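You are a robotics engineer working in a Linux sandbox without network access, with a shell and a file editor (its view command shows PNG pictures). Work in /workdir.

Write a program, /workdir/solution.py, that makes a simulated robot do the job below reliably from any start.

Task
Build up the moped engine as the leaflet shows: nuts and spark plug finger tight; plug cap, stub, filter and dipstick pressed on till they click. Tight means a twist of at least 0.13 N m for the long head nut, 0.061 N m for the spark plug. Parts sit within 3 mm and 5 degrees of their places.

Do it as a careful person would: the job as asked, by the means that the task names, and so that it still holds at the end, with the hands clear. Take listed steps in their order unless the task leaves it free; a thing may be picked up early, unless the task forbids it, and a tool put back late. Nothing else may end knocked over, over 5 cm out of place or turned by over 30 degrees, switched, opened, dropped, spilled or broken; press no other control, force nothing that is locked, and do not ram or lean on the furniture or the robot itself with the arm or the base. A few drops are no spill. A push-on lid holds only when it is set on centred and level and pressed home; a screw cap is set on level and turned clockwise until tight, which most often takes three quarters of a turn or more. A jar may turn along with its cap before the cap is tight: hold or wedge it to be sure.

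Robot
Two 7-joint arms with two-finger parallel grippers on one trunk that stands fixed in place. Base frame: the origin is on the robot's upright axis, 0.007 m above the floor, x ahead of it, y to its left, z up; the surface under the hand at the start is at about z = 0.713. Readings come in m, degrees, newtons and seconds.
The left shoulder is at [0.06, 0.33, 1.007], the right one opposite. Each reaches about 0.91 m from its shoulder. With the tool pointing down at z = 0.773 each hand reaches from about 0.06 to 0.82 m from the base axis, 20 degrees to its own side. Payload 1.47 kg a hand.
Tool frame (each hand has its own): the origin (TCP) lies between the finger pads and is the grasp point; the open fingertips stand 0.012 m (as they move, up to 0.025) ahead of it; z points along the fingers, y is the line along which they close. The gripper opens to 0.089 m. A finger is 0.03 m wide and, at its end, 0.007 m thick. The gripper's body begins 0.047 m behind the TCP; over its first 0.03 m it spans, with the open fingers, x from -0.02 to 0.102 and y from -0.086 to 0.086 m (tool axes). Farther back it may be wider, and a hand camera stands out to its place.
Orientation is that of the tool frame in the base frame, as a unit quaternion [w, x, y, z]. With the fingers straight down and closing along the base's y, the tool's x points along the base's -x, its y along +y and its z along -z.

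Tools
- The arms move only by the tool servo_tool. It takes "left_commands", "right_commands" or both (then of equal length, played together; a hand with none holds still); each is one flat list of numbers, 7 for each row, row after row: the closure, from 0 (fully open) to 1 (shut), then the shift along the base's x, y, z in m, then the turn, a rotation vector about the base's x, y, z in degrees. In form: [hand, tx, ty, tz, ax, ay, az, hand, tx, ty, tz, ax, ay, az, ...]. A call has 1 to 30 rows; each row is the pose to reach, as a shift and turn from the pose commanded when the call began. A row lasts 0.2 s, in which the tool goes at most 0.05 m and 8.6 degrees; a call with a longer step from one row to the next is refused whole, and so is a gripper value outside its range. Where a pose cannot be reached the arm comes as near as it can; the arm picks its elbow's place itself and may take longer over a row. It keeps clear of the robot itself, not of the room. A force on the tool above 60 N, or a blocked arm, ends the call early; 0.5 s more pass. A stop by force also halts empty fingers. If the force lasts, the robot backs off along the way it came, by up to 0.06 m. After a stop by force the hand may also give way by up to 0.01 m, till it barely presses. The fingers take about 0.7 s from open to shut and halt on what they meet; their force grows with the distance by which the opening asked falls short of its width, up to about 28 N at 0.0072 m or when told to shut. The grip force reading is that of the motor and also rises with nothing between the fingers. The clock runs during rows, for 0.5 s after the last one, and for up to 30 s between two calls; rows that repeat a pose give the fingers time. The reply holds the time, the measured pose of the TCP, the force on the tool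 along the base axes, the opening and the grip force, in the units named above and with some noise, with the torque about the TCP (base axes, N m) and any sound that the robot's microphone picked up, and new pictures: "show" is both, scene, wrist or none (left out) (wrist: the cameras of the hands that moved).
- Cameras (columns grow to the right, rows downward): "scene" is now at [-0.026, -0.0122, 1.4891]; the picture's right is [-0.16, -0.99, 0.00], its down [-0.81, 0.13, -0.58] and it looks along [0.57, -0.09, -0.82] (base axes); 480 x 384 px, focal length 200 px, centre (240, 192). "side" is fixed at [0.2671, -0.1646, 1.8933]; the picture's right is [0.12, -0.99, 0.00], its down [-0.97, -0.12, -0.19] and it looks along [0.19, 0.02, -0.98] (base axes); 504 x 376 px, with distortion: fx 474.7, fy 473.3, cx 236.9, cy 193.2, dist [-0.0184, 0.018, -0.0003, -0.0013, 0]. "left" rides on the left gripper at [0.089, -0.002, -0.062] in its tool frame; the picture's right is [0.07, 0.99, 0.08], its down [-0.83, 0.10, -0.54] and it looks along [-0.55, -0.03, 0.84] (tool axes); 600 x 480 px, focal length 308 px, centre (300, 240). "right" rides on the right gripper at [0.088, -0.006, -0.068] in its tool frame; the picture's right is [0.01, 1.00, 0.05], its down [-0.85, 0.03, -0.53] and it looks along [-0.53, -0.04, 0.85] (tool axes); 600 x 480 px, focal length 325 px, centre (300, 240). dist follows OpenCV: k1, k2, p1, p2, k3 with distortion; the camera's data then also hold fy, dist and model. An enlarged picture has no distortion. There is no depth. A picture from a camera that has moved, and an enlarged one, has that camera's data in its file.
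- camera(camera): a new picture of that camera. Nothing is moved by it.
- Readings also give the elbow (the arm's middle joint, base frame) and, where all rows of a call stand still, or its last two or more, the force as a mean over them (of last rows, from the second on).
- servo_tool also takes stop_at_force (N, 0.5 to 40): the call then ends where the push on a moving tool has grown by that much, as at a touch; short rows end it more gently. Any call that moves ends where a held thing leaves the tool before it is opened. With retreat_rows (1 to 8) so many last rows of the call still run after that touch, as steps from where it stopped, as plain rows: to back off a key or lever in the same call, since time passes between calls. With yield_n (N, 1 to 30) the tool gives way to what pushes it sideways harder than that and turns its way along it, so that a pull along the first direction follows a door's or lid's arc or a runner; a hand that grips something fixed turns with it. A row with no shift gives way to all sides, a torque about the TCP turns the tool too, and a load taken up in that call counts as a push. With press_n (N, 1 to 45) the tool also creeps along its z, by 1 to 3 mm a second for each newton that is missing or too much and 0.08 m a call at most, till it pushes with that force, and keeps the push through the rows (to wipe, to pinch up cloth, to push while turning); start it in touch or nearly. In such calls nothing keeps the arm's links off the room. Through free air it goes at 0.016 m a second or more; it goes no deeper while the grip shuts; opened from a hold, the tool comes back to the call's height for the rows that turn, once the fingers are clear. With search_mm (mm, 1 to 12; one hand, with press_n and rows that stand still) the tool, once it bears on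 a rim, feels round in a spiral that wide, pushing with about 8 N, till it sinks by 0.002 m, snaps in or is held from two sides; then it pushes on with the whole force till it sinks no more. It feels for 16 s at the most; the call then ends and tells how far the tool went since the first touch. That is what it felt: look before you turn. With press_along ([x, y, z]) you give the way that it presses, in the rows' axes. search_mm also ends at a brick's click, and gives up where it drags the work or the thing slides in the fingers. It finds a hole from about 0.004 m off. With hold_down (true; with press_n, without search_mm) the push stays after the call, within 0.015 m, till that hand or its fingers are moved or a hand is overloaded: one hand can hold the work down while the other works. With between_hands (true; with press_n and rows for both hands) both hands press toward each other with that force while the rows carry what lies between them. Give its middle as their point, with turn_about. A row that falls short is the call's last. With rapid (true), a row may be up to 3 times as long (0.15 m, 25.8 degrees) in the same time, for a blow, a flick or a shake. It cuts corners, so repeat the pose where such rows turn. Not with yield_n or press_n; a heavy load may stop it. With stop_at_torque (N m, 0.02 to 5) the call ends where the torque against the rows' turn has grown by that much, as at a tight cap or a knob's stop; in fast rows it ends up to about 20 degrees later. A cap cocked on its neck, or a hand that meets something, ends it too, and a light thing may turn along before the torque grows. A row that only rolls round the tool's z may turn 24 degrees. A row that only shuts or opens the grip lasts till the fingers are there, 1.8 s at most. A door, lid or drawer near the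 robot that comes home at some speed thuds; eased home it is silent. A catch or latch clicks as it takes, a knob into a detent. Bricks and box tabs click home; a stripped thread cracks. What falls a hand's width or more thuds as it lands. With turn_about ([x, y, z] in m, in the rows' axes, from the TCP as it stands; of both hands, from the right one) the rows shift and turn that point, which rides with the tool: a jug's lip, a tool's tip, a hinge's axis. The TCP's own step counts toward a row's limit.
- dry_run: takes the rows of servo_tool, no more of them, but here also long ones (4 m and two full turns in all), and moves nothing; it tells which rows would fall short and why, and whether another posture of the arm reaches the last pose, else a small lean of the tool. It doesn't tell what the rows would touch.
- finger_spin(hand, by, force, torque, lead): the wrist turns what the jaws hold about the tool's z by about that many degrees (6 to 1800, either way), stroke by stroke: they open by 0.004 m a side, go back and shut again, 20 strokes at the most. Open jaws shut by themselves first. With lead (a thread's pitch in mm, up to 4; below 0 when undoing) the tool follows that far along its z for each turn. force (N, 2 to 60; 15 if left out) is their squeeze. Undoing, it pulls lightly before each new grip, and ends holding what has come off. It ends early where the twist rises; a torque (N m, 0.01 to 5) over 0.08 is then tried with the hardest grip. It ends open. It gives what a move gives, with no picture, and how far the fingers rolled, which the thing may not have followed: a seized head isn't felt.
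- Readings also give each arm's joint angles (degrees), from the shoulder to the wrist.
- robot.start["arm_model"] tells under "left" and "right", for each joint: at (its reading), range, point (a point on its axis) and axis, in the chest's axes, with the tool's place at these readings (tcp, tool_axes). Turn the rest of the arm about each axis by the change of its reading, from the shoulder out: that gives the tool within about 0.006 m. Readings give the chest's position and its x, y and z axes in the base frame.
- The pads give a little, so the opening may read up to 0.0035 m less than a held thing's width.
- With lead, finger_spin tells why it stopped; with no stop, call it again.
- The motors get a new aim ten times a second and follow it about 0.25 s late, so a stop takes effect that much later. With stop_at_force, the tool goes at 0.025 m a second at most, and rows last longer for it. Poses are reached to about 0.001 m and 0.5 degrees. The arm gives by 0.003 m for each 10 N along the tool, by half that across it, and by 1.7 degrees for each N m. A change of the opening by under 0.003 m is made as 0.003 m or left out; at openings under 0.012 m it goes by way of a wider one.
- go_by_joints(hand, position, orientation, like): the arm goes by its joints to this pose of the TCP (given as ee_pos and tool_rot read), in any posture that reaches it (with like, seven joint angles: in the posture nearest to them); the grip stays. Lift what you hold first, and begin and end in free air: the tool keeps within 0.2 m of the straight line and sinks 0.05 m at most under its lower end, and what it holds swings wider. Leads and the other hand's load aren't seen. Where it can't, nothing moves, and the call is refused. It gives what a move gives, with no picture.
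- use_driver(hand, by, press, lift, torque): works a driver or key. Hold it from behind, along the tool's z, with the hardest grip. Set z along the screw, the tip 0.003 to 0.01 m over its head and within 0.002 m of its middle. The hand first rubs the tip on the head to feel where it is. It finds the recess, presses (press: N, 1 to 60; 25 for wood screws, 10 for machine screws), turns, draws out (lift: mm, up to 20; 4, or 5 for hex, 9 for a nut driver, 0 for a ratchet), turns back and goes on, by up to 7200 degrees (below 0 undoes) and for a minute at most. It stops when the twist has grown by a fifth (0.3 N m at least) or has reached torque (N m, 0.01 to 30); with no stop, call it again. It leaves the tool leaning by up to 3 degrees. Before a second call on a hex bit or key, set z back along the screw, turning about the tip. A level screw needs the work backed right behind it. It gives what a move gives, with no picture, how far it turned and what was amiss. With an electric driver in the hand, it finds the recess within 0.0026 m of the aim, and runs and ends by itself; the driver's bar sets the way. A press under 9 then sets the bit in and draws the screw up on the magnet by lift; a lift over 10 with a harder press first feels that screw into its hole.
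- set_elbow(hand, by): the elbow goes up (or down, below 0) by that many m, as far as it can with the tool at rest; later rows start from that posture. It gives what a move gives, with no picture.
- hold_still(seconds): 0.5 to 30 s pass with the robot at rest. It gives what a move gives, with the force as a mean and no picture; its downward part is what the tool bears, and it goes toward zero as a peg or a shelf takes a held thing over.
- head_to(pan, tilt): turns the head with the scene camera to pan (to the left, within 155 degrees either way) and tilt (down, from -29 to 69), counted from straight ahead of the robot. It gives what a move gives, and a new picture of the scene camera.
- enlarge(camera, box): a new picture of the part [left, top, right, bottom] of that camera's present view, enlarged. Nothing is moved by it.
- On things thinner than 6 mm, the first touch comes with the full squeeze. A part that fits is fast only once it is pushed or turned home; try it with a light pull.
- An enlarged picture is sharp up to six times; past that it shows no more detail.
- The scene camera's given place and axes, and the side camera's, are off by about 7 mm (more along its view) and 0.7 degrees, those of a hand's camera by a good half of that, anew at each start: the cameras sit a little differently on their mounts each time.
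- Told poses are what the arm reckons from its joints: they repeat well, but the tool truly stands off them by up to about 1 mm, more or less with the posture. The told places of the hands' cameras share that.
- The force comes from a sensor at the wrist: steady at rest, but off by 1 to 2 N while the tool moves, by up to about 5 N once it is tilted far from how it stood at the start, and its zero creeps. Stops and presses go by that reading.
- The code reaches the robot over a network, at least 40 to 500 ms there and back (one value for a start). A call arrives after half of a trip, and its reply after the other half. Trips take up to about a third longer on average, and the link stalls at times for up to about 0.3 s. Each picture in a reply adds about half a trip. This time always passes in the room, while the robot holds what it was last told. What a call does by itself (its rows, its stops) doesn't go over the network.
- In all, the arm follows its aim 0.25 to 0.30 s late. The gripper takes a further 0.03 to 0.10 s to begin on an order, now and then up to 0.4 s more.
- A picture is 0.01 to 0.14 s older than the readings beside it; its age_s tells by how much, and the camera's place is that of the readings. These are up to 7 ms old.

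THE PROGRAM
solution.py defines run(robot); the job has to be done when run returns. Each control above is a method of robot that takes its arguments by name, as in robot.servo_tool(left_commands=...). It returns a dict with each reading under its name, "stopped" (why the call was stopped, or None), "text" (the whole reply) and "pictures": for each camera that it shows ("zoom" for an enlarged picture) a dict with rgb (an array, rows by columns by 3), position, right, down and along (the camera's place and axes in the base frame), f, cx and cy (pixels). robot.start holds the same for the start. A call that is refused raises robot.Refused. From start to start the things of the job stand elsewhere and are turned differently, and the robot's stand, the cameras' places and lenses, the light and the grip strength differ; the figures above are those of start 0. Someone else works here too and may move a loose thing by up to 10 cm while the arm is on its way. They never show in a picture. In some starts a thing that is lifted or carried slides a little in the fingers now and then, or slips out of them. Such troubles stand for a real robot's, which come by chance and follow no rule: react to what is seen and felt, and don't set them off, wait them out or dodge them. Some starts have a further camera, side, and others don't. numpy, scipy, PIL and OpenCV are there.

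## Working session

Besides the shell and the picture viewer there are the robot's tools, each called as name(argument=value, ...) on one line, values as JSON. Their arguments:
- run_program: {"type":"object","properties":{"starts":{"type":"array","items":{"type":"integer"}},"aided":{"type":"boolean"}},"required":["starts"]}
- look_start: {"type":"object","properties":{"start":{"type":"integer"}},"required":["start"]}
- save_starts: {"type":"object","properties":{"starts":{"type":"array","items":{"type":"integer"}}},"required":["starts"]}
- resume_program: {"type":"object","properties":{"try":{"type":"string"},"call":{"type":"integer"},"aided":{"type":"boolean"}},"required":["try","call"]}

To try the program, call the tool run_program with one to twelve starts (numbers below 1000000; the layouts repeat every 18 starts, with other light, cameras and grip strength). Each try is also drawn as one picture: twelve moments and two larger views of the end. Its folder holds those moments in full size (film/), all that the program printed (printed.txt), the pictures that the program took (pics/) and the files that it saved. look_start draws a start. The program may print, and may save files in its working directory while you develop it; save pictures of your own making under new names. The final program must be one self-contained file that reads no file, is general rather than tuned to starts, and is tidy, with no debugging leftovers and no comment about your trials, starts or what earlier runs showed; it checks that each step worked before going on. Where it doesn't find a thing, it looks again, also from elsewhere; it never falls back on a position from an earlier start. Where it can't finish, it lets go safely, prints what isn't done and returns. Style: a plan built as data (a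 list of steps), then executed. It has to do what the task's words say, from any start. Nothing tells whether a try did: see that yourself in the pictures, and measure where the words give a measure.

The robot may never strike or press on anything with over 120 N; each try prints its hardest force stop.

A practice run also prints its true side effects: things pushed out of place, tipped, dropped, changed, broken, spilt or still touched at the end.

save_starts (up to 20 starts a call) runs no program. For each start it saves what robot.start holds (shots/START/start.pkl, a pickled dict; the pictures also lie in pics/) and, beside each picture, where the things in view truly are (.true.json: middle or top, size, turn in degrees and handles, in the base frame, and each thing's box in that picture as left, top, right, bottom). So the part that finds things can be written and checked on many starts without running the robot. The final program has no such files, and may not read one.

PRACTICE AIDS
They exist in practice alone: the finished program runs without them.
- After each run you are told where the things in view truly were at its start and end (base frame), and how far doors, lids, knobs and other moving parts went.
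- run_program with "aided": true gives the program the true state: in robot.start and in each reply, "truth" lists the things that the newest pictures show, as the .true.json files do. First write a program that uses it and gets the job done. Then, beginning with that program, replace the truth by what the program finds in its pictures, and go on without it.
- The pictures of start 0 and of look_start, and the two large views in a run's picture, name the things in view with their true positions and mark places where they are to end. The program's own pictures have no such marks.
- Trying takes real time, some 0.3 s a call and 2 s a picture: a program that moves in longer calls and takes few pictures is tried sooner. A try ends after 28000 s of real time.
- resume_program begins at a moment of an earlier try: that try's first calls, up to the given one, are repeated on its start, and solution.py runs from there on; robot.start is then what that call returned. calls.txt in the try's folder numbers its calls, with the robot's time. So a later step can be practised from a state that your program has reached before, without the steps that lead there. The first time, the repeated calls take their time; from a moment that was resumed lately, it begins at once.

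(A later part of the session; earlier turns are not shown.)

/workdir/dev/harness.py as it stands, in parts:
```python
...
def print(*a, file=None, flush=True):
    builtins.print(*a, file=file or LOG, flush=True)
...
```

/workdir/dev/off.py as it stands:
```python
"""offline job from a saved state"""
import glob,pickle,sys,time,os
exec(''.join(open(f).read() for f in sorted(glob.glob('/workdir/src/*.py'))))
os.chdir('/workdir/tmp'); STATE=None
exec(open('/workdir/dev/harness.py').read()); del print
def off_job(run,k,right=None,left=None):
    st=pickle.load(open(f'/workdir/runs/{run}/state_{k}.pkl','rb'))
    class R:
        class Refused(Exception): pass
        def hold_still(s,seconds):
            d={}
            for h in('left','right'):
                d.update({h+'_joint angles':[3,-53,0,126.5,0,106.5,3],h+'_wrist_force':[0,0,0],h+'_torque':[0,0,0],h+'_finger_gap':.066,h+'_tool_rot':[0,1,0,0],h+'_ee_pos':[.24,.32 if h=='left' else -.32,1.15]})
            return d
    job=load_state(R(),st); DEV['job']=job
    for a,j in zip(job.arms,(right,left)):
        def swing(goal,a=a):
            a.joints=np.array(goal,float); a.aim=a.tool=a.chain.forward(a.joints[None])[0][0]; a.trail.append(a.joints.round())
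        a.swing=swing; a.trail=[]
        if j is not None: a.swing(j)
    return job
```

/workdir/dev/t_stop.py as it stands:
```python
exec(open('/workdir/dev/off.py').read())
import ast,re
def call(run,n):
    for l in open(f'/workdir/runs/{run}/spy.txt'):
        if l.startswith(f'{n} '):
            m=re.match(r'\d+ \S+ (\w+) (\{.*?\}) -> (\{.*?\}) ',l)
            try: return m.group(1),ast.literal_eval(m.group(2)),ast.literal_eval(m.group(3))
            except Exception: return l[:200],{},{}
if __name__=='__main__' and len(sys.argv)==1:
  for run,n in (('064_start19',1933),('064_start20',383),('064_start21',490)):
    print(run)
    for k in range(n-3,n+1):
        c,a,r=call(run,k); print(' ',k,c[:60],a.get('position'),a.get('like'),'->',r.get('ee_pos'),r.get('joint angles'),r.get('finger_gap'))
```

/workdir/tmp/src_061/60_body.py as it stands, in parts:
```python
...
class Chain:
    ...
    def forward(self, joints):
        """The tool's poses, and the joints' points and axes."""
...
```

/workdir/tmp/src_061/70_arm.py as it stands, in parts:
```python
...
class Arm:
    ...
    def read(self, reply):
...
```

View /workdir/tmp/a.png

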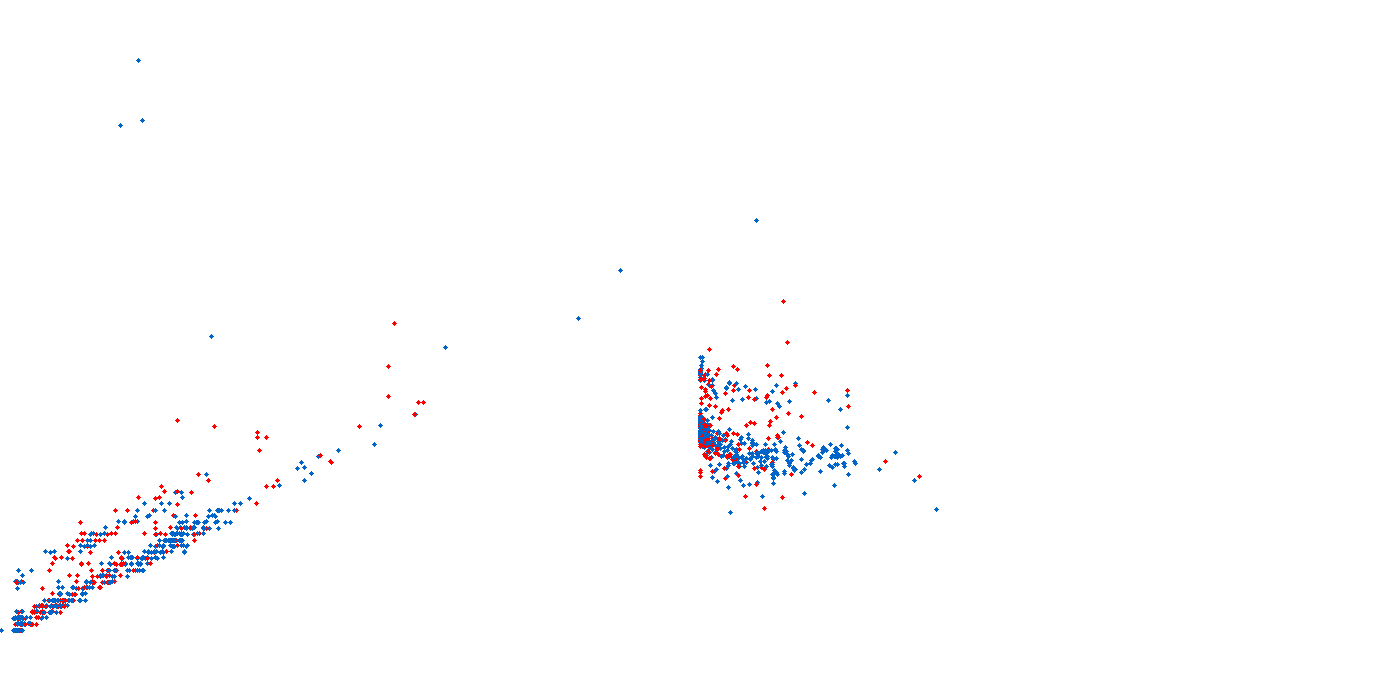

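```bash
cd /workdir && cat > dev/t_dur2.py <<'E'
import sys; sys.argv.append('x')
exec(open('/workdir/dev/t_stop.py').read())
R=np.load('/workdir/tmp/dur.npy')
for s in np.unique(R[:,7]):
    r=R[R[:,7]==s]; A=np.c_[np.ones(len(r)),r[:,1]]; w=np.ones(len(r))
    for _ in range(10):
        c=np.linalg.lstsq(A*w[:,None],r[:,0]*w,rcond=None)[0]; e=r[:,0]-A@c; w=1/np.sqrt(np.maximum(abs(e),.1))
    print(int(s),c.round(3),len(r))
    job=off_job(f'064_start{int(s)}',1)
    for x,ee in zip(r,e):
        if ee>0.6:
            n=int(x[8]); _,a0,r0=call(f'064_start{int(s)}',n-1); _,a,r1=call(f'064_start{int(s)}',n)
            arm=job.arms[a['hand']=='left']; Q=np.linspace(r0['joint angles'],a['like'],41); P=arm.chain.forward(Q)[0]
            print('   ',n,round(ee,1),x[1:7].round(2),r0['ee_pos'],a['position'],'sink',round(P[[0,-1],2,3].min()-P[:,2,3].min(),3),'\n        ',r0['joint angles'],np.round(a['like']),r1['joint angles'])
E
OMP_NUM_THREADS=1 python dev/t_dur2.py
```

```text
19 [1.047 0.02 ] 197
    53 0.7 [93.9   0.46  0.05  7.13 54.84  0.  ] [0.3606, 0.0263, 1.2783] [0.242, 0.075, 0.848] sink 0.0 
         [48.3, -29.9, 1.1, 115.3, 0.8, 47.9, 3.5] [ 72.   3.   0. 137. -32.  38.  97.] [66.2, 3.0, 5.9, 137.1, -32.3, 38.3, 97.4]
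    65 0.8 [30.5   0.14  0.01  0.26 16.71  1.  ] [0.3062, 0.0756, 0.9392] [0.426, 0.097, 1.013] sink 0.0 
         [57.0, 2.6, 1.7, 118.7, -0.2, 58.8, 131.2] [ 49.  17.   0.  88.  -0.  75. 139.] [51.6, 16.7, -2.6, 88.2, 0.8, 75.2, 138.0]
    129 0.7 [53.8   0.7   0.1   4.97 67.58  0.  ] [0.5023, -0.1211, 1.3595] [0.302, 0.178, 0.81] sink 0.0 
         [24.1, -29.9, 0.7, 114.7, 2.4, 30.4, -7.4] [ 64.  24.   0. 116.   2.  30.  -7.] [64.1, 23.9, 0.1, 116.3, 2.2, 29.8, -7.5]
    137 0.7 [24.7   0.23  0.01  0.06 27.99  1.  ] [0.3972, -0.0581, 1.2315] [0.427, -0.037, 1.004] sink 0.0 
         [34.9, -30.1, 0.1, 115.1, 9.4, 61.7, -60.4] [ 35.  -5.   0. 118.   9.  62. -60.] [34.4, -5.4, 0.6, 118.4, 9.4, 61.7, -60.5]
    224 1.0 [36.6   0.26  0.03  1.53 58.6   1.  ] [0.5186, -0.265, 0.8567] [0.578, -0.05, 0.975] sink 0.0 
         [34.4, 4.7, -15.6, 136.9, 123.4, -5.6, -56.8] [ 34.   4.  -7. 125.  87.  20. -61.] [32.7, 4.4, -5.3, 124.8, 86.8, 19.4, -60.9]
    573 0.7 [62.6   0.25  0.06 12.7  61.39  0.  ] [0.3795, 0.0273, 1.3192] [0.494, -0.155, 1.338] sink 0.0 
         [52.9, -29.8, 1.2, 115.1, -28.8, 41.5, 110.2] [ -7. -37.  12. 128. -82.  -9. 117.] [-9.7, -38.0, 13.3, 129.2, -76.8, -11.4, 112.4]
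    639 0.7 [10.1   0.06  0.    0.27  0.6   0.  ] [0.3464, -0.0743, 0.8987] [0.346, -0.074, 0.838] sink 0.0 
         [31.5, -11.3, 0.8, 142.5, 26.1, 51.1, -104.7] [  34.   -4.    0.  146.   31.   41. -111.] [32.6, -3.6, 1.0, 145.8, 31.6, 41.0, -111.3]
    655 0.9 [ 62.8    0.76   0.12   6.33 110.99   1.  ] [0.3402, -0.0746, 1.4054] [0.606, 0.169, 0.788] sink 0.0 
         [55.9, -29.9, -0.2, 115.2, -20.4, 19.2, -119.0] [ 20.  33.   0. 103. -14.  47. -72.] [18.8, 32.9, 1.0, 102.4, -15.0, 46.8, -71.2]
    673 1.9 [ 80.9    0.47   0.07  13.88 130.92   1.  ] [0.273, -0.2412, 1.3017] [0.407, 0.04, 0.983] sink 0.0 
         [49.1, 28.8, 4.2, 39.5, 47.3, 96.6, -105.9] [ 49.  23.   0.  85. -15. 105. -25.] [48.9, 23.4, -0.5, 84.6, -14.9, 104.8, -25.0]
    700 0.7 [33.6   0.35  0.02  0.73  7.36  1.  ] [0.5586, 0.106, 1.1307] [0.605, 0.167, 0.791] sink 0.0 
         [36.7, 24.2, 0.0, 65.2, 14.2, 72.0, -54.9] [ 39.  58.   0.  63.  21.  49. -64.] [38.2, 57.8, 0.9, 62.7, 19.8, 48.6, -63.3]
    745 0.7 [25.    0.16  0.01  0.91  1.87  1.  ] [0.4487, 0.037, 1.1407] [0.449, 0.037, 0.981] sink 0.0 
         [23.9, -9.5, 2.1, 117.9, 65.7, 59.8, 84.7] [ 28.   1.   0. 130.  81.  52.  60.] [24.7, 0.9, 2.9, 129.3, 80.2, 51.9, 59.7]
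    893 17.3 [46.6   0.34  0.04  5.02 31.94  0.  ] [0.2404, 0.321, 1.1502] [0.561, 0.245, 1.116] sink 0.0 
         [3.0, -53.1, -0.2, 126.6, 0.0, 106.3, 2.8] [ 19.  -6.  -0. 106. -25.  68.  39.] [19.0, -6.5, 0.2, 106.4, -25.2, 67.7, 39.2]
    1042 30.1 [71.    0.45  0.1   7.92 27.45  0.  ] [0.2398, 0.3201, 1.1502] [0.314, -0.046, 1.008] sink 0.0 
         [2.9, -52.8, 0.0, 126.4, 0.1, 106.6, 2.9] [ 64. -11.   0. 126. -21.  58.  74.] [61.6, -10.8, 2.2, 125.5, -21.0, 58.4, 73.9]
    1193 30.7 [72.4   0.46  0.1   9.93 30.88  0.  ] [0.2395, 0.3201, 1.1496] [0.318, -0.001, 0.926] sink 0.0 
         [3.0, -53.1, 0.1, 126.6, 0.0, 106.5, 3.3] [ 59. -13.   0. 142. -25.  44.  76.] [56.1, -13.2, 2.6, 141.8, -24.7, 43.4, 75.7]
    1293 30.0 [94.1   0.34  0.06  7.83 39.9   0.  ] [0.2406, 0.3195, 1.1503] [0.307, 0.051, 1.001] sink 0.0 
         [3.1, -52.8, 0.1, 126.4, 0.1, 106.4, 3.3] [ 60. -21.   0. 134. -22.  68.  98.] [57.1, -20.9, 2.6, 134.0, -20.8, 68.0, 97.4]
    1313 0.8 [20.7   0.16  0.01  0.4   0.91  0.  ] [0.4284, -0.1083, 0.9993] [0.428, -0.109, 0.84] sink 0.0 
         [40.2, 23.8, 2.6, 81.1, 18.4, 81.6, -111.3] [  43.   32.    0.   95.   22.   61. -119.] [41.3, 31.9, 2.4, 95.0, 20.7, 60.9, -118.1]
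    1438 0.8 [65.7   0.31  0.07 15.94 83.41  0.  ] [0.3102, 0.0456, 1.2585] [0.507, -0.14, 1.336] sink 0.0 
         [62.4, -29.9, 0.5, 115.1, -19.0, 55.7, 139.6] [ -2. -34.  11. 127. -77.  -5. 124.] [-3.3, -34.4, 12.2, 127.3, -73.6, -5.7, 120.7]
    1563 30.7 [60.6   0.47  0.09  1.72 90.04  0.  ] [0.2394, 0.3195, 1.1498] [0.39, -0.066, 1.018] sink 0.0 
         [2.9, -53.2, 0.1, 126.6, 0.2, 106.4, 3.3] [ 50.   7.   0. 100.  -0.  73. -40.] [44.0, 7.4, 6.5, 99.5, -0.8, 73.1, -39.0]
    1564 0.8 [24.7   0.16  0.01  0.18  0.45  0.  ] [0.3904, -0.0657, 1.0188] [0.39, -0.066, 0.858] sink 0.0 
         [44.0, 7.4, 6.5, 99.5, -0.8, 73.1, -39.0] [ 50.  16.   0. 115.  -0.  48. -40.] [48.5, 16.2, 1.8, 115.4, -0.6, 48.4, -39.3]
    1600 0.7 [41.5   0.31  0.03  0.24 59.97  1.  ] [0.5946, -0.0156, 0.9299] [0.556, -0.276, 0.788] sink 0.0 
         [28.2, 31.3, 3.0, 80.3, -1.6, 68.5, -130.9] [  6.  21.   0. 122.  -1.  37. -95.] [6.6, 21.2, -0.3, 121.8, -0.2, 37.0, -95.8]
    1653 0.8 [74.6   0.42  0.05  5.71 60.7   1.  ] [0.5479, -0.0513, 0.8339] [0.444, 0.334, 0.79] sink 0.0 
         [30.1, 42.5, 2.1, 78.3, 18.7, 67.5, 61.6] [  3.  15.   0. 129.  -8.  55. -13.] [3.0, 14.9, -0.4, 128.8, -7.6, 55.3, -13.0]
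    1809 0.7 [41.5   0.41  0.04  1.31 79.29  0.  ] [0.3692, -0.1288, 0.8306] [0.462, 0.123, 1.124] sink 0.0 
         [56.0, 25.5, 3.7, 106.7, -15.5, 49.3, -79.4] [ 30.  -4.   2.  95.  -8.  89. -38.] [31.2, -3.4, 0.3, 95.1, -7.7, 89.1, -37.9]
    1810 0.7 [41.3   0.37  0.05  1.32 69.96  0.  ] [0.4626, 0.1218, 1.1244] [0.24, 0.32, 1.31] sink 0.0 
         [31.2, -3.4, 0.3, 95.1, -7.7, 89.1, -37.9] [  3. -33.   0.  84.  -0. 129.   3.] [3.4, -32.4, 0.1, 83.8, -0.2, 128.8, 3.4]
    1811 0.7 [42.6   0.16  0.01  0.01  0.15  0.  ] [0.2415, 0.3194, 1.3095] [0.24, 0.32, 1.15] sink 0.0 
         [3.4, -32.4, 0.1, 83.8, -0.2, 128.8, 3.4] [  3. -53.   0. 126.  -0. 106.   3.] [3.3, -52.8, 0.0, 126.4, -0.1, 106.6, 3.4]
    1924 0.8 [22.8   0.18  0.01  0.46  6.45  0.  ] [0.1392, 0.0395, 0.8274] [0.316, 0.024, 0.803] sink 0.0 
         [81.8, -2.6, 2.1, 146.3, -24.1, 39.0, -69.9] [ 59.   8.   0. 139. -38.  31. -77.] [59.0, 8.3, 0.4, 139.3, -38.4, 31.2, -76.6]
    2015 1.0 [117.     0.31   0.03  24.51 119.18   1.  ] [0.545, -0.2852, 1.1159] [0.445, -0.109, 0.89] sink 0.0 
         [-21.2, -0.7, 2.9, 106.9, 53.5, 86.5, -107.6] [26. 29.  0. 91.  6. 95.  9.] [25.6, 29.1, 1.0, 90.7, 5.7, 95.6, 9.4]
    2026 0.8 [8.5  0.06 0.   0.02 0.12 0.  ] [0.4304, -0.1117, 0.9517] [0.43, -0.112, 0.891] sink 0.0 
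         [48.0, 21.0, 2.4, 92.2, -1.0, 66.6, -68.2] [ 50.  24.   0.  97.  -0.  58. -69.] [47.6, 24.3, 2.9, 97.5, -1.4, 58.1, -67.8]
20 [0.884 0.02 ] 87
    45 7.3 [64.8   0.48  0.08  0.46 90.12  0.  ] [0.2393, 0.3198, 1.1494] [0.47, 0.003, 0.949] sink 0.0 
         [3.0, -53.2, 0.1, 126.7, 0.1, 106.4, 3.2] [ 39.  11.   0. 106.   0.  63. -51.] [37.1, 11.6, 1.6, 105.6, -0.3, 63.0, -51.2]
    77 0.6 [ 74.7    0.4    0.07  23.37 105.33   0.  ] [0.4877, 0.3966, 1.2306] [0.489, 0.183, 0.898] sink 0.0 
         [-12.0, -30.0, -0.9, 115.2, 10.0, 61.8, -77.8] [ -14.   32.    0.  119.   73.   99. -153.] [-15.0, 32.1, 1.4, 119.0, 72.0, 98.9, -152.5]
    157 0.7 [36.7   0.35  0.04  6.37 43.22  0.  ] [0.4826, 0.119, 1.0562] [0.5, 0.392, 0.857] sink 0.0 
         [23.6, -1.4, 2.8, 103.8, 0.2, 77.6, -69.7] [-15.   2.   0. 136.  31.  40. -98.] [2.1, 2.5, -16.9, 135.9, 31.8, 40.9, -99.2]
    269 0.9 [38.6   0.19  0.02  3.1  27.76  1.  ] [0.5164, -0.101, 0.8636] [0.651, -0.027, 0.972] sink 0.0 
         [11.6, 10.8, 4.5, 128.7, -119.3, -7.0, 42.8] [ 26.  17.   1. 110. -81.  17.  28.] [23.4, 17.3, 4.1, 109.7, -80.7, 17.7, 28.0]
    270 0.6 [80.9   0.29  0.08 14.7  58.9   1.  ] [0.6507, -0.0278, 0.9718] [0.489, 0.173, 1.002] sink 0.0 
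         [23.4, 17.3, 4.1, 109.7, -80.7, 17.7, 28.0] [49. 30.  0. 73.  1. 67. -5.] [48.5, 30.4, 1.1, 72.6, 0.2, 67.4, -4.6]
    290 0.7 [10.5   0.06  0.    0.    0.22  0.  ] [0.4821, 0.2441, 0.9174] [0.483, 0.243, 0.857] sink 0.0 
         [12.0, -3.7, -0.4, 129.6, -0.1, 54.4, -18.5] [ 12.   2.   0. 134.   0.  44. -18.] [11.9, 2.0, -0.4, 134.2, -0.1, 43.9, -18.5]
    306 0.7 [22.3   0.33  0.03  1.45 38.61  1.  ] [0.5071, 0.2595, 1.2593] [0.462, 0.09, 0.989] sink 0.0 
         [7.4, -29.9, 0.0, 114.7, 4.7, 54.2, -24.3] [ 29.  -8.   0. 125.   5.  54. -24.] [28.3, -7.6, 1.0, 124.2, 4.7, 54.3, -24.2]
    427 0.7 [45.1   0.35  0.04  5.61 34.53  1.  ] [0.3713, -0.1345, 1.1759] [0.506, 0.118, 0.985] sink 0.0 
         [22.7, -29.9, 1.5, 114.9, 12.4, 81.8, 148.9] [ 39.  15.   0. 105.  40.  40. 108.] [39.0, 15.2, 0.2, 105.0, 40.0, 40.1, 108.4]
    439 0.7 [60.9   0.44  0.04  2.78 58.35  0.  ] [0.5056, 0.1171, 1.0495] [0.585, -0.262, 0.847] sink 0.0 
         [37.8, 11.5, 0.2, 100.5, 37.6, 46.8, 112.0] [ 14.  23.   0. 108. -23.  57. 119.] [14.6, 23.2, 0.0, 107.3, -23.3, 57.2, 118.8]
    454 0.9 [35.    0.16  0.01  1.48 38.47  1.  ] [0.6566, -0.339, 0.888] [0.677, -0.288, 1.032] sink 0.0 
         [-10.7, 20.8, 3.9, 135.9, -19.0, -29.6, 26.0] [  2.   4.   1. 129.  -1.  -6.  56.] [0.6, 3.8, 2.2, 128.8, -6.3, -5.7, 61.0]
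    455 1.1 [52.7   0.43  0.05 11.17 86.92  1.  ] [0.6775, -0.2893, 1.0324] [0.463, -0.071, 1.327] sink 0.0 
         [0.6, 3.8, 2.2, 128.8, -6.3, -5.7, 61.0] [ 25. -30.   0. 115.  36.  42. 115.] [23.3, -30.1, 1.1, 115.3, 37.4, 42.1, 113.7]
    456 0.7 [47.6   0.4   0.04  1.3  35.16  1.  ] [0.4637, -0.0719, 1.3253] [0.508, 0.148, 1.009] sink 0.0 
         [23.3, -30.1, 1.1, 115.3, 37.4, 42.1, 113.7] [ 41.  17.   0.  98.  36.  42. 115.] [40.7, 17.5, 0.7, 98.3, 35.4, 42.0, 115.3]
    494 0.9 [ 72.5    0.41   0.05  14.46 120.96   1.  ] [0.2438, -0.1463, 1.2346] [0.457, 0.074, 0.989] sink 0.0 
         [47.7, 29.4, 3.7, 40.4, 41.4, 122.2, -118.2] [ 47.  17.   0.  94. -27.  94. -45.] [49.0, 17.4, -2.9, 93.6, -25.9, 93.9, -45.7]
    519 0.8 [118.     0.59   0.07  16.87 146.62   1.  ] [0.5003, 0.1247, 1.3374] [0.62, 0.25, 0.796] sink 0.0 
         [25.2, -30.2, -0.1, 115.5, -0.5, 33.8, -35.8] [  8.  31.   0. 105.   0.  45.  83.] [9.5, 30.7, -1.5, 104.5, 1.0, 45.0, 82.2]
    654 0.9 [ 90.1    0.39   0.04  13.82 117.99   1.  ] [0.5566, -0.3583, 0.9431] [0.538, -0.005, 0.8] sink 0.0 
         [20.1, 32.9, -6.1, 85.3, -36.1, 99.9, 135.8] [23. 47.  0. 79. 31. 77. 46.] [21.9, 46.8, 1.2, 79.3, 30.4, 76.4, 45.7]
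    822 0.7 [52.4   0.23  0.01  0.92 45.69  1.  ] [0.5685, -0.179, 0.9559] [0.484, 0.018, 0.875] sink 0.0 
         [22.8, 3.3, 1.9, 121.2, -37.1, 46.1, 84.8] [ 35.  20.   0. 106.  16.  54.  79.] [34.5, 20.5, 0.6, 106.5, 15.3, 54.2, 79.3]
    849 0.7 [62.3   0.19  0.04  5.46 87.23  0.  ] [0.5637, -0.3254, 0.8982] [0.386, -0.316, 0.95] sink 0.0 
         [10.8, 0.2, -18.1, 142.6, -63.2, -0.2, 95.1] [ -93.    1.   50.  149. -115.  -62.   35.] [-8.3, 0.6, -34.6, 149.1, -114.2, -62.5, 34.7]
    963 0.7 [39.8   0.62  0.09  0.32 65.83  1.  ] [0.5451, 0.3244, 1.3859] [0.497, 0.318, 0.798] sink 0.0 
         [-9.0, -30.1, 0.2, 115.1, 69.8, 36.2, 50.5] [ -9.  10.   0. 141.  69.  36.  51.] [-10.8, 9.7, 2.1, 141.0, 69.0, 35.8, 51.0]
21 [0.874 0.021] 81
    45 7.4 [54.7   0.4   0.06  0.89 60.22  0.  ] [0.2399, 0.3197, 1.1494] [0.472, 0.111, 0.939] sink 0.0 
         [2.9, -53.1, 0.1, 126.7, 0.2, 106.3, 3.1] [ 28.   1.   0. 120.  -0.  58. -32.] [24.6, 1.6, 3.6, 120.0, -0.4, 58.7, -31.7]
    80 0.6 [68.    0.45  0.07 12.88 68.89  0.  ] [0.4138, -0.2263, 1.0344] [0.273, 0.081, 0.795] sink 0.0 
         [40.5, -14.2, 4.5, 130.9, -46.8, 87.2, 71.7] [ 77.  24.  10. 136. -93.  67. 140.] [76.9, 23.7, 9.6, 136.1, -93.1, 66.5, 139.7]
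    132 0.7 [ 73.3    0.25   0.07   9.41 118.42   0.  ] [0.458, 0.531, 1.2495] [0.59, 0.505, 1.107] sink 0.0 
         [-22.5, -29.9, 1.3, 115.1, -15.5, 57.4, 146.6] [-22. -13.   1. 129. -89.  11. 107.] [-21.6, -12.8, 0.7, 129.1, -88.8, 11.4, 106.3]
    142 0.6 [33.    0.07  0.02  2.27 52.04  1.  ] [0.5837, 0.337, 1.3119] [0.635, 0.325, 1.291] sink 0.0 
         [-9.6, -23.2, -0.4, 115.6, -114.8, -4.0, 71.4] [  2. -16.   1. 114. -82.  22.  91.] [0.7, -15.9, 1.5, 114.1, -81.8, 21.3, 90.9]
    202 0.7 [9.9  0.06 0.   0.04 0.18 1.  ] [0.4439, 0.2497, 1.0371] [0.444, 0.251, 0.976] sink 0.0 
         [17.4, -12.4, -0.6, 117.8, -8.5, 80.3, -54.4] [ 16. -11.   0. 126.  -9.  70. -53.] [17.1, -10.9, -0.8, 126.4, -9.0, 70.4, -53.3]
    236 0.7 [8.   0.06 0.   0.04 0.14 0.  ] [0.409, -0.0769, 0.9097] [0.408, -0.077, 0.849] sink 0.0 
         [39.6, 20.1, 2.6, 101.1, 19.9, 66.6, -116.9] [  42.   25.    0.  105.   22.   59. -121.] [39.3, 24.6, 3.6, 104.9, 20.8, 58.6, -119.4]
    332 3.0 [96.3   0.5   0.07  9.34 92.6   0.  ] [0.2398, 0.3206, 1.15] [0.538, 0.499, 0.833] sink 0.0 
         [3.1, -52.9, 0.1, 126.4, -0.1, 106.5, 3.2] [-13.  16.   0. 123. -31.  41. 100.] [-12.5, 15.9, -1.1, 122.6, -30.2, 40.9, 99.5]
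    405 0.6 [67.    0.42  0.04 11.05 94.07  0.  ] [0.4505, 0.2283, 1.0383] [0.681, -0.058, 0.837] sink 0.0 
         [45.1, 26.2, 1.4, 80.4, 37.3, 58.5, 104.1] [ 25.  37.   0.  93. -16.  33.  37.] [26.2, 37.0, -1.0, 93.0, -15.1, 32.8, 37.1]
    466 0.7 [53.4   0.38  0.04  8.29 36.73  1.  ] [0.3387, 0.0189, 1.2129] [0.479, 0.266, 0.979] sink 0.0 
         [46.8, -29.9, 2.1, 115.0, -2.2, 66.6, 143.3] [ -4. -20.   0. 143.  44.  48.  90.] [-3.9, -20.0, 0.1, 142.9, 44.2, 48.0, 89.9]
    515 1.5 [ 97.3    0.38   0.05  14.54 137.82   1.  ] [0.3915, -0.0699, 1.2309] [0.456, 0.183, 0.979] sink 0.0 
         [29.9, 29.9, 5.0, 39.0, 37.6, 120.4, -123.6] [ 30.  17.   0.  95. -16. 101. -27.] [29.0, 16.6, 1.2, 95.2, -16.5, 100.9, -26.3]
    542 0.9 [57.9   0.61  0.08 11.58 75.82  1.  ] [0.4883, 0.1178, 1.3069] [0.576, 0.367, 0.791] sink 0.0 
         [25.0, -29.9, 0.1, 115.3, 5.5, 41.2, 19.3] [ -2.  28.   0. 108.  -8.  52. -32.] [-1.2, 28.0, -0.5, 108.7, -8.1, 51.3, -32.5]
    674 0.9 [116.9    0.48   0.06  11.14 110.61   1.  ] [0.4854, -0.0972, 1.3581] [0.476, 0.206, 1.011] sink 0.0 
         [36.1, -29.9, 0.8, 114.9, -51.1, 37.8, -63.5] [  37.   29.    0.   87.   67.   64. -107.] [34.8, 29.3, 3.4, 87.2, 65.8, 63.2, -106.6]
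    821 0.7 [28.    0.33  0.02  0.06 29.78  1.  ] [0.6253, 0.2883, 0.934] [0.581, -0.007, 0.791] sink 0.0 
         [1.8, 24.5, -1.0, 89.2, 9.3, 72.1, 53.5] [30. 45.  0. 80. 10. 61. 51.] [29.8, 44.8, 0.2, 80.6, 9.5, 60.6, 51.0]
22 [0.962 0.02 ] 83
    317 0.8 [79.8   0.41  0.11 24.6  82.2   0.  ] [0.4727, 0.4714, 1.3611] [0.381, 0.42, 1.05] sink 0.0 
         [-26.3, -42.1, 10.8, 128.5, -75.2, 28.6, 74.3] [ -57.  -31.   22.  131. -151.  -51.  147.] [-59.3, -31.8, 23.2, 130.8, -149.3, -51.2, 144.8]
    335 10.8 [90.8   0.74  0.16  4.95 37.23  0.  ] [0.2408, 0.32, 1.1501] [0.549, -0.162, 0.853] sink 0.0 
         [3.1, -52.8, 0.1, 126.4, 0.0, 106.4, 3.3] [ 46.  38.   0.  89. -10.  34.  23.] [45.6, 38.0, 0.8, 89.1, -10.5, 34.3, 24.1]
    342 0.8 [48.1   0.35  0.05  0.78 16.4   0.  ] [0.504, 0.1174, 1.1] [0.24, 0.32, 1.15] sink 0.0 
         [34.5, -4.8, -6.0, 103.1, -6.6, 72.7, 17.7] [  3. -53.   0. 126.   0. 106.   3.] [3.1, -52.9, 0.2, 126.5, 0.1, 106.4, 3.4]
    366 0.7 [56.6   0.25  0.06  9.24 44.35  0.  ] [0.5705, -0.4898, 1.2299] [0.659, -0.408, 1.05] sink 0.0 
         [-42.2, -21.0, 9.6, 130.0, -68.3, -16.3, 62.1] [ -6.   2.   0. 116. -12.  27.  18.] [-11.2, 1.7, 4.7, 115.8, -11.7, 27.7, 17.7]
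    386 0.6 [77.1   0.27  0.08 13.27 54.    0.  ] [0.5677, 0.4563, 1.2498] [0.626, 0.362, 1.05] sink 0.0 
         [-40.4, -25.0, 11.5, 129.4, -73.1, -12.7, 68.8] [ -4.  -4.   0. 121.   3.  32.  -6.] [-4.8, -4.2, 1.0, 120.7, 4.0, 31.7, -6.2]
    399 29.9 [155.     0.42   0.06  14.29 153.65   0.  ] [0.2396, 0.3208, 1.1503] [0.5, 0.285, 0.852] sink 0.0 
         [3.1, -52.8, -0.1, 126.4, -0.1, 106.6, 2.9] [ 30.  18. -22. 113.  -1.  68. 158.] [29.2, 18.3, -21.6, 113.2, -0.9, 68.2, 157.9]
    423 0.7 [7.3  0.06 0.   0.07 0.16 0.  ] [0.5137, -0.077, 0.9066] [0.514, -0.077, 0.846] sink 0.0 
         [47.9, 26.8, 0.4, 93.5, -23.7, 57.7, 90.8] [ 48.  31.   0.  96. -26.  51.  94.] [48.1, 31.4, -0.4, 96.7, -25.6, 50.4, 94.1]
    522 0.6 [86.9   0.21  0.01  4.82 93.89  1.  ] [0.7149, 0.088, 1.3497] [0.692, 0.12, 1.147] sink 0.0 
         [27.5, 33.5, -1.0, 45.3, 50.9, 39.5, -77.3] [29. 35. -0. 59. 45. 49.  9.] [29.4, 35.5, -1.8, 59.4, 45.5, 49.6, 9.6]
    716 0.7 [ 59.6    0.43   0.08  11.23 107.64   1.  ] [0.477, -0.3084, 0.8365] [0.65, -0.013, 1.039] sink 0.008 
         [37.4, 41.3, -26.2, 93.3, -10.8, 95.3, 149.0] [16. 32.  0. 71. 42. 74. 89.] [15.0, 32.0, 1.2, 71.0, 41.4, 73.4, 89.4]
    738 0.7 [7.4  0.06 0.   0.04 0.25 0.  ] [0.6971, 0.0098, 0.9041] [0.698, 0.01, 0.844] sink 0.0 
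         [29.2, 39.4, -0.2, 77.2, -13.0, 46.7, 36.5] [ 29.  44.   0.  80. -15.  39.  39.] [29.4, 43.5, -1.0, 80.4, -13.9, 39.3, 38.3]
    780 0.7 [48.8   0.37  0.03  0.94 35.47  1.  ] [0.4856, 0.2888, 1.2625] [0.581, 0.089, 0.975] sink 0.0 
         [24.1, -30.0, 0.5, 114.9, -43.6, 69.2, -71.6] [ 39.  19.   0.  99. -44.  70. -71.] [38.0, 18.8, 1.3, 98.6, -44.5, 69.9, -71.0]
    868 1.0 [176.6    0.15   0.    11.74 164.96   1.  ] [0.6213, 0.2035, 1.1194] [0.594, 0.121, 0.999] sink 0.0 
         [-2.1, 1.3, -0.8, 106.7, 58.5, 61.8, -92.6] [ 10.  13.   0. 102.  39.  64.  84.] [8.0, 13.3, 1.7, 101.5, 38.3, 63.7, 84.0]
    905 0.7 [8.   0.06 0.   0.12 0.32 0.  ] [0.4974, 0.0193, 0.9085] [0.498, 0.019, 0.849] sink 0.0 
         [41.1, 12.2, 0.7, 114.5, -25.5, 49.8, 87.5] [ 41.  18.   0. 117. -29.  42.  92.] [41.1, 17.7, -0.2, 117.4, -28.8, 41.8, 91.8]
    1106 0.7 [6.9  0.06 0.   0.04 0.18 0.  ] [0.6745, -0.0202, 0.9048] [0.675, -0.02, 0.845] sink 0.0 
         [34.2, 45.5, 1.1, 64.8, -21.3, 62.6, 73.4] [ 34.  49.   0.  69. -22.  56.  76.] [34.3, 48.7, 0.3, 68.7, -22.2, 55.7, 75.9]
    1123 0.7 [ 69.6    0.23   0.04   9.01 118.28   1.  ] [0.624, -0.2482, 0.9831] [0.61, -0.046, 0.877] sink 0.0 
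         [6.9, 20.8, -0.5, 86.9, 4.9, 74.5, -15.8] [ 8. 39.  0. 96. 75. 74. 47.] [6.1, 38.5, 2.0, 96.6, 74.5, 72.8, 47.8]
    1133 0.6 [70.6   0.17  0.05 11.52 74.18  0.  ] [0.6084, -0.0472, 1.037] [0.606, -0.025, 0.885] sink 0.0 
         [3.9, 24.9, 3.2, 93.8, 71.0, 79.4, 64.1] [ 29.  35.   0.  82.   0.  63. 113.] [29.4, 34.4, -0.5, 82.7, 0.4, 62.8, 112.9]
23 [0.917 0.02 ] 79
    45 8.3 [62.8   0.45  0.07  0.22 29.74  0.  ] [0.24, 0.3198, 1.1498] [0.496, 0.06, 0.935] sink 0.0 
         [3.1, -53.1, 0.0, 126.6, 0.1, 106.3, 3.2] [ 32.  10.   0. 110.   0.  60.  62.] [31.1, 9.7, 0.8, 110.5, -0.2, 59.7, 61.8]
    79 0.7 [70.9   0.49  0.08 14.99 83.39  0.  ] [0.4579, -0.2647, 1.1038] [0.423, 0.162, 0.945] sink 0.0 
         [39.1, -12.1, -0.2, 120.9, -52.8, 92.9, 74.6] [  75.   28.    0.  116. -106.   79.  146.] [73.1, 28.5, 1.6, 115.6, -106.1, 79.6, 145.5]
    80 0.7 [8.5  0.06 0.   0.02 0.11 0.  ] [0.4233, 0.1615, 0.9447] [0.423, 0.162, 0.885] sink 0.0 
         [73.1, 28.5, 1.6, 115.6, -106.1, 79.6, 145.5] [  75.   37.    0.  113. -107.   81.  151.] [73.3, 37.0, 1.9, 113.1, -106.9, 81.8, 151.1]
    135 0.7 [30.8   0.55  0.06  2.02 34.64  0.  ] [0.5766, 0.0633, 1.2486] [0.357, 0.285, 0.812] sink 0.0 
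         [30.8, 11.3, 2.0, 72.9, 17.3, 60.0, -51.1] [ 61.  42.   0.  87.  22.  38. -59.] [59.9, 42.1, 1.8, 87.5, 20.3, 37.1, -57.3]
    161 0.7 [8.   0.06 0.   0.12 0.26 0.  ] [0.5175, 0.5138, 0.9084] [0.518, 0.514, 0.849] sink 0.0 
         [-28.6, 8.3, -1.2, 118.4, 24.6, 55.9, -104.2] [ -29.   14.    0.  122.   28.   48. -108.] [-28.6, 13.9, -0.6, 121.4, 27.7, 47.9, -108.5]
    212 0.8 [36.4   0.39  0.04  2.04 22.69  0.  ] [0.4656, 0.1837, 1.0284] [0.408, -0.146, 0.85] sink 0.0 
         [15.7, -10.0, 0.3, 118.1, 7.9, 71.2, -87.9] [ 48.  26.   0. 104.  27.  46. -90.] [46.1, 26.4, 2.4, 104.3, 25.5, 45.7, -89.3]
    257 0.8 [39.6   0.33  0.03  2.1  50.46  0.  ] [0.5098, 0.1867, 1.0283] [0.41, -0.059, 0.85] sink 0.0 
         [17.9, -4.6, -3.1, 113.2, 6.7, 67.4, -58.4] [ 42.  17.   0. 118.  28.  45. -99.] [39.6, 16.6, 2.3, 118.3, 27.8, 44.4, -98.0]
    404 1.0 [ 73.5    0.5    0.07  13.53 123.71   1.  ] [0.6596, 0.5125, 1.2964] [0.525, 0.202, 0.967] sink 0.0 
         [2.9, 24.4, -2.8, 50.3, -51.8, 88.4, 109.1] [ 4. 25.  0. 86. 21. 98. 36.] [4.4, 24.7, 0.0, 85.9, 21.4, 98.0, 35.6]
    430 0.9 [37.2   0.54  0.07  5.53 96.75  1.  ] [0.3971, 0.1198, 1.5895] [0.641, 0.223, 1.14] sink 0.0 
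         [24.7, -30.1, -0.1, 115.0, -15.9, -29.4, -13.2] [ 12.  -9.  -0. 126.  20.   8.  17.] [12.2, -9.3, -0.4, 126.0, 19.6, 7.8, 17.3]
    431 0.8 [37.3   0.39  0.06  2.68 99.66  1.  ] [0.6413, 0.2234, 1.1408] [0.479, 0.237, 0.802] sink 0.0 
         [12.2, -9.3, -0.4, 126.0, 19.6, 7.8, 17.3] [ -1.  12.   0. 137.  56.  45.  47.] [-0.8, 11.6, -0.2, 136.9, 55.9, 45.1, 47.4]
    435 0.8 [14.3   0.23  0.01  0.23 30.74  0.  ] [0.5891, 0.4615, 0.9088] [0.535, 0.249, 0.846] sink 0.0 
         [-1.8, 18.1, -11.2, 104.0, -2.6, 58.8, -140.5] [   5.   23.    0.  106.   12.   68. -152.] [1.9, 23.1, 3.1, 106.1, 10.9, 67.8, -150.8]
    467 0.9 [121.1    0.47   0.08  24.73 108.19   1.  ] [0.5277, 0.3134, 1.3761] [0.453, 0.137, 0.963] sink 0.0 
         [-15.1, -29.8, -1.1, 115.0, 76.4, 53.5, -153.6] [ 36. -18.   0. 144. -46.  41. -94.] [34.9, -17.6, 1.0, 143.9, -44.7, 40.6, -94.2]
    568 0.6 [ 43.     0.44   0.07   2.56 105.07   0.  ] [0.4225, 0.0847, 0.842] [0.478, -0.248, 1.073] sink 0.0 
         [56.3, 17.8, 2.0, 125.6, -85.1, 38.0, -53.5] [ 30. -18.   1. 126. -43.  72. -25.] [28.4, -17.5, 2.4, 125.9, -42.1, 72.2, -25.6]
    605 0.9 [ 90.     0.38   0.07  19.1  100.98   1.  ] [0.5133, -0.194, 1.1182] [0.497, 0.147, 0.989] sink 0.0 
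         [30.5, 13.9, -1.0, 76.6, -24.1, 107.3, -56.2] [  31.   27.    0.   93.   67.   67. -112.] [29.7, 27.2, 2.0, 92.9, 65.9, 66.3, -112.2]
    639 0.7 [53.6   0.2   0.01  0.96 68.78  1.  ] [0.6118, 0.0918, 1.0745] [0.529, 0.22, 0.952] sink 0.0 
         [35.9, 30.1, 1.9, 65.0, -0.3, 65.4, -108.4] [  50.   50.    0.   48.   -3.   72. -163.] [48.6, 49.7, 3.5, 48.8, -5.4, 72.2, -162.0]
    643 0.6 [ 82.8    0.41   0.04   0.93 106.76   0.  ] [0.5296, 0.2197, 0.9731] [0.485, -0.118, 1.175] sink 0.0 
         [48.4, 50.8, 4.5, 43.5, -6.1, 76.4, -162.0] [ 26.  -1.   2.  85.  -3.  91. -79.] [28.4, -1.0, -0.4, 84.9, -3.0, 91.5, -79.2]
    680 0.9 [70.6   0.39  0.08 15.94 64.22  1.  ] [0.7443, 0.3522, 0.9508] [0.506, 0.074, 1.022] sink 0.0 
         [0.1, 22.9, -0.9, 104.4, -74.2, 20.2, 6.3] [ 31.  18.   0.  84.  -3.  90. -15.] [30.4, 17.5, 1.1, 84.0, -3.6, 90.2, -15.2]
    681 0.7 [23.7   0.16  0.01  0.11  0.29  1.  ] [0.5066, 0.0752, 1.0219] [0.506, 0.074, 0.862] sink 0.0 
         [30.4, 17.5, 1.1, 84.0, -3.6, 90.2, -15.2] [ 31.  24.   0. 102.  -3.  66. -14.] [29.7, 23.7, 1.7, 101.6, -4.1, 66.5, -13.7]
    726 0.7 [ 39.9    0.38   0.06   4.39 102.87   0.  ] [0.4319, 0.0355, 0.8718] [0.46, -0.262, 1.065] sink 0.0 
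         [4.7, 11.3, 46.4, 131.0, -70.6, 34.7, -76.4] [  4. -21.  23. 129. -35.  71. -37.] [4.1, -20.7, 23.2, 128.7, -35.5, 70.5, -36.5]
25 [0.897 0.021] 102
    28 0.7 [ 82.4    0.38   0.09  21.33 106.33   0.  ] [0.2957, 0.2211, 1.1367] [0.527, 0.391, 1.327] sink 0.0 
         [24.7, -29.9, 0.2, 115.0, -0.1, 106.4, 3.5] [-17. -37.  11. 127. -68.  24.  64.] [-17.3, -36.4, 11.1, 127.3, -67.4, 24.0, 63.1]
    33 0.7 [56.4   0.47  0.05  4.46 50.83  0.  ] [0.4957, 0.1062, 1.3668] [0.6, 0.42, 1.05] sink 0.0 
         [25.0, -30.0, 0.1, 114.9, 19.9, 28.9, -25.1] [-33.  -9.  22. 127.  20.  29. -25.] [-31.4, -9.2, 20.1, 126.5, 19.1, 28.9, -24.7]
    66 0.8 [31.3   0.36  0.03  0.77  2.61  1.  ] [0.4692, 0.2276, 0.9549] [0.578, -0.099, 1.015] sink 0.0 
         [49.7, 41.5, 3.2, 61.8, 5.1, 69.5, -43.2] [ 20.  15.   0.  91.  10.  71. -74.] [21.1, 15.2, -0.8, 91.0, 10.5, 71.1, -74.5]
    196 0.7 [94.6   0.39  0.04 12.16 90.89  1.  ] [0.5238, -0.2004, 1.316] [0.555, -0.001, 0.993] sink 0.0 
         [11.3, -29.6, 1.1, 114.8, 14.9, 40.1, 54.0] [ 32.  17.   0.  94.   6.  61. 149.] [32.0, 16.7, -0.1, 93.8, 5.5, 61.0, 148.6]
    343 0.7 [61.6   0.4   0.04 12.13 63.48  0.  ] [0.2736, 0.0932, 1.1622] [0.464, -0.055, 0.852] sink 0.0 
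         [41.4, 6.0, 2.8, 84.6, 37.1, 101.7, 99.1] [ 42.  15.   0. 118. -25.  53. 118.] [41.4, 15.4, 0.3, 118.0, -24.5, 53.6, 117.5]
    361 0.7 [50.7   0.59  0.08  4.18 66.1   1.  ] [0.4933, -0.1091, 0.9477] [0.546, 0.284, 1.355] sink 0.0 
         [48.0, 20.9, 2.5, 97.2, -21.7, 52.0, -114.3] [  10.  -30.    0.  115.  -30.   33. -103.] [9.1, -29.8, 0.4, 115.0, -30.4, 32.7, -103.3]
    363 0.7 [ 80.6    0.29   0.02   8.05 107.69   1.  ] [0.6612, 0.2366, 1.0841] [0.633, 0.166, 0.804] sink 0.0 
         [7.0, 5.3, 2.9, 101.3, -4.7, 46.7, -20.9] [10. 40.  0. 88. 22. 60. 60.] [10.3, 39.7, -1.0, 88.1, 23.0, 60.5, 59.7]
    419 0.7 [47.3   0.39  0.04  7.61 62.09  0.  ] [0.2919, 0.1702, 1.1768] [0.398, -0.01, 0.852] sink 0.0 
         [49.6, 13.0, 1.3, 73.3, 33.2, 92.1, 110.5] [ 49.  19.   0. 112. -14.  66. 147.] [49.7, 18.7, -0.4, 111.5, -14.1, 66.0, 146.9]
    447 0.7 [38.6   0.13  0.01  1.63 34.85  0.  ] [0.5049, -0.087, 0.9186] [0.506, -0.188, 0.833] sink 0.0 
         [41.4, 17.3, 3.0, 109.8, -10.0, 33.9, 21.5] [ 52.  46.   0.  74. -10.  55.  60.] [51.9, 46.1, -0.4, 73.7, -9.8, 55.0, 60.1]
    455 0.6 [61.4   0.17  0.01  1.73 46.55  1.  ] [0.4503, -0.1136, 1.1291] [0.551, -0.05, 1.008] sink 0.0 
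         [51.6, 21.0, 0.7, 64.7, -8.4, 88.5, 54.9] [37. 21.  0. 86.  1. 63. -7.] [36.5, 20.7, 1.0, 86.1, 0.9, 63.0, -6.5]
    538 0.8 [31.6   0.32  0.03  0.24 28.78  1.  ] [0.4184, -0.065, 1.1294] [0.565, 0.157, 0.968] sink 0.0 
         [41.9, 20.2, 3.5, 63.3, 6.0, 102.2, -125.7] [  16.   17.    0.   95.    7.   74. -130.] [15.4, 16.6, 0.6, 94.9, 7.2, 74.1, -129.5]
    615 1.5 [179.3    0.44   0.05 179.52 218.52   1.  ] [0.5003, 0.063, 1.1296] [0.352, -0.205, 0.841] sink 0.0 
         [51.1, -8.1, -0.7, 114.8, -57.4, 67.9, 94.9] [ 65.  25.   0. 114. -66.  28. -84.] [63.9, 24.9, 1.9, 113.6, -66.1, 28.6, -84.4]
    620 0.7 [ 41.2    0.42   0.07   2.32 108.82   0.  ] [0.4268, -0.1043, 0.8914] [0.483, 0.224, 1.112] sink 0.0 
         [55.1, 13.8, 2.9, 121.8, -68.8, 36.9, -79.3] [ 29. -16.   1. 117. -34.  75. -38.] [29.7, -16.2, 1.1, 116.9, -34.5, 75.7, -38.1]
    621 0.8 [41.3   0.3   0.04  4.88 83.04  0.  ] [0.4828, 0.2229, 1.1127] [0.24, 0.32, 1.21] sink 0.0 
         [29.7, -16.2, 1.1, 116.9, -34.5, 75.7, -38.1] [  3. -47.   0. 113.  -0. 114.   3.] [3.0, -46.5, 0.0, 112.5, 0.1, 114.2, 3.2]
    682 0.7 [43.4   0.32  0.03  1.9  21.75  1.  ] [0.6549, 0.1728, 1.245] [0.559, -0.03, 1.025] sink 0.0 
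         [26.0, 19.0, 0.0, 57.3, -29.9, 84.8, -122.3] [  44.   13.    0.  101.  -38.   52. -103.] [42.7, 12.5, 1.7, 100.7, -38.0, 52.1, -103.1]
    708 0.7 [9.3  0.06 0.   0.1  0.31 0.  ] [0.4646, -0.4772, 0.9201] [0.464, -0.478, 0.86] sink 0.0 
         [-7.8, 0.4, -3.1, 124.9, -21.5, 63.2, 120.2] [-12.   6.   0. 129. -24.  54. 124.] [-8.2, 5.8, -3.6, 129.1, -23.3, 53.9, 123.5]
    756 0.8 [44.    0.72  0.09  1.52 49.11  1.  ] [0.7817, -0.3446, 1.2889] [0.558, 0.164, 0.869] sink 0.0 
         [11.5, 21.4, -1.5, 69.1, -72.1, 52.8, 94.2] [ 56.  39.   0.  96. -95.  50. 129.] [55.5, 39.3, 0.5, 95.4, -95.5, 49.5, 129.4]
    757 0.8 [7.3  0.06 0.   0.04 0.13 1.  ] [0.5595, 0.1631, 0.8699] [0.558, 0.164, 0.809] sink 0.0 
         [55.5, 39.3, 0.5, 95.4, -95.5, 49.5, 129.4] [ 56.  47.   0.  93. -99.  50. 136.] [56.3, 46.6, -0.1, 93.0, -99.1, 50.0, 135.7]
    849 0.6 [202.5    0.3    0.02 176.16 193.46   0.  ] [0.6157, -0.2437, 1.1296] [0.662, -0.14, 0.856] sink 0.0 
         [10.5, 20.6, -2.3, 63.5, 0.7, 95.5, 110.7] [ 12.  35.   0.  89.  24.  54. -92.] [10.4, 34.8, 1.7, 89.4, 23.3, 53.8, -91.8]
    924 0.8 [45.9   0.08  0.03  6.05 54.81  0.  ] [0.5844, -0.189, 0.9641] [0.579, -0.17, 0.905] sink 0.003 
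         [-3.9, 24.7, 0.2, 94.1, 46.9, 85.0, 57.3] [ 17.  17.   0. 105.  -0.  57.  76.] [20.0, 17.3, -3.1, 105.4, 1.0, 57.3, 75.3]
```

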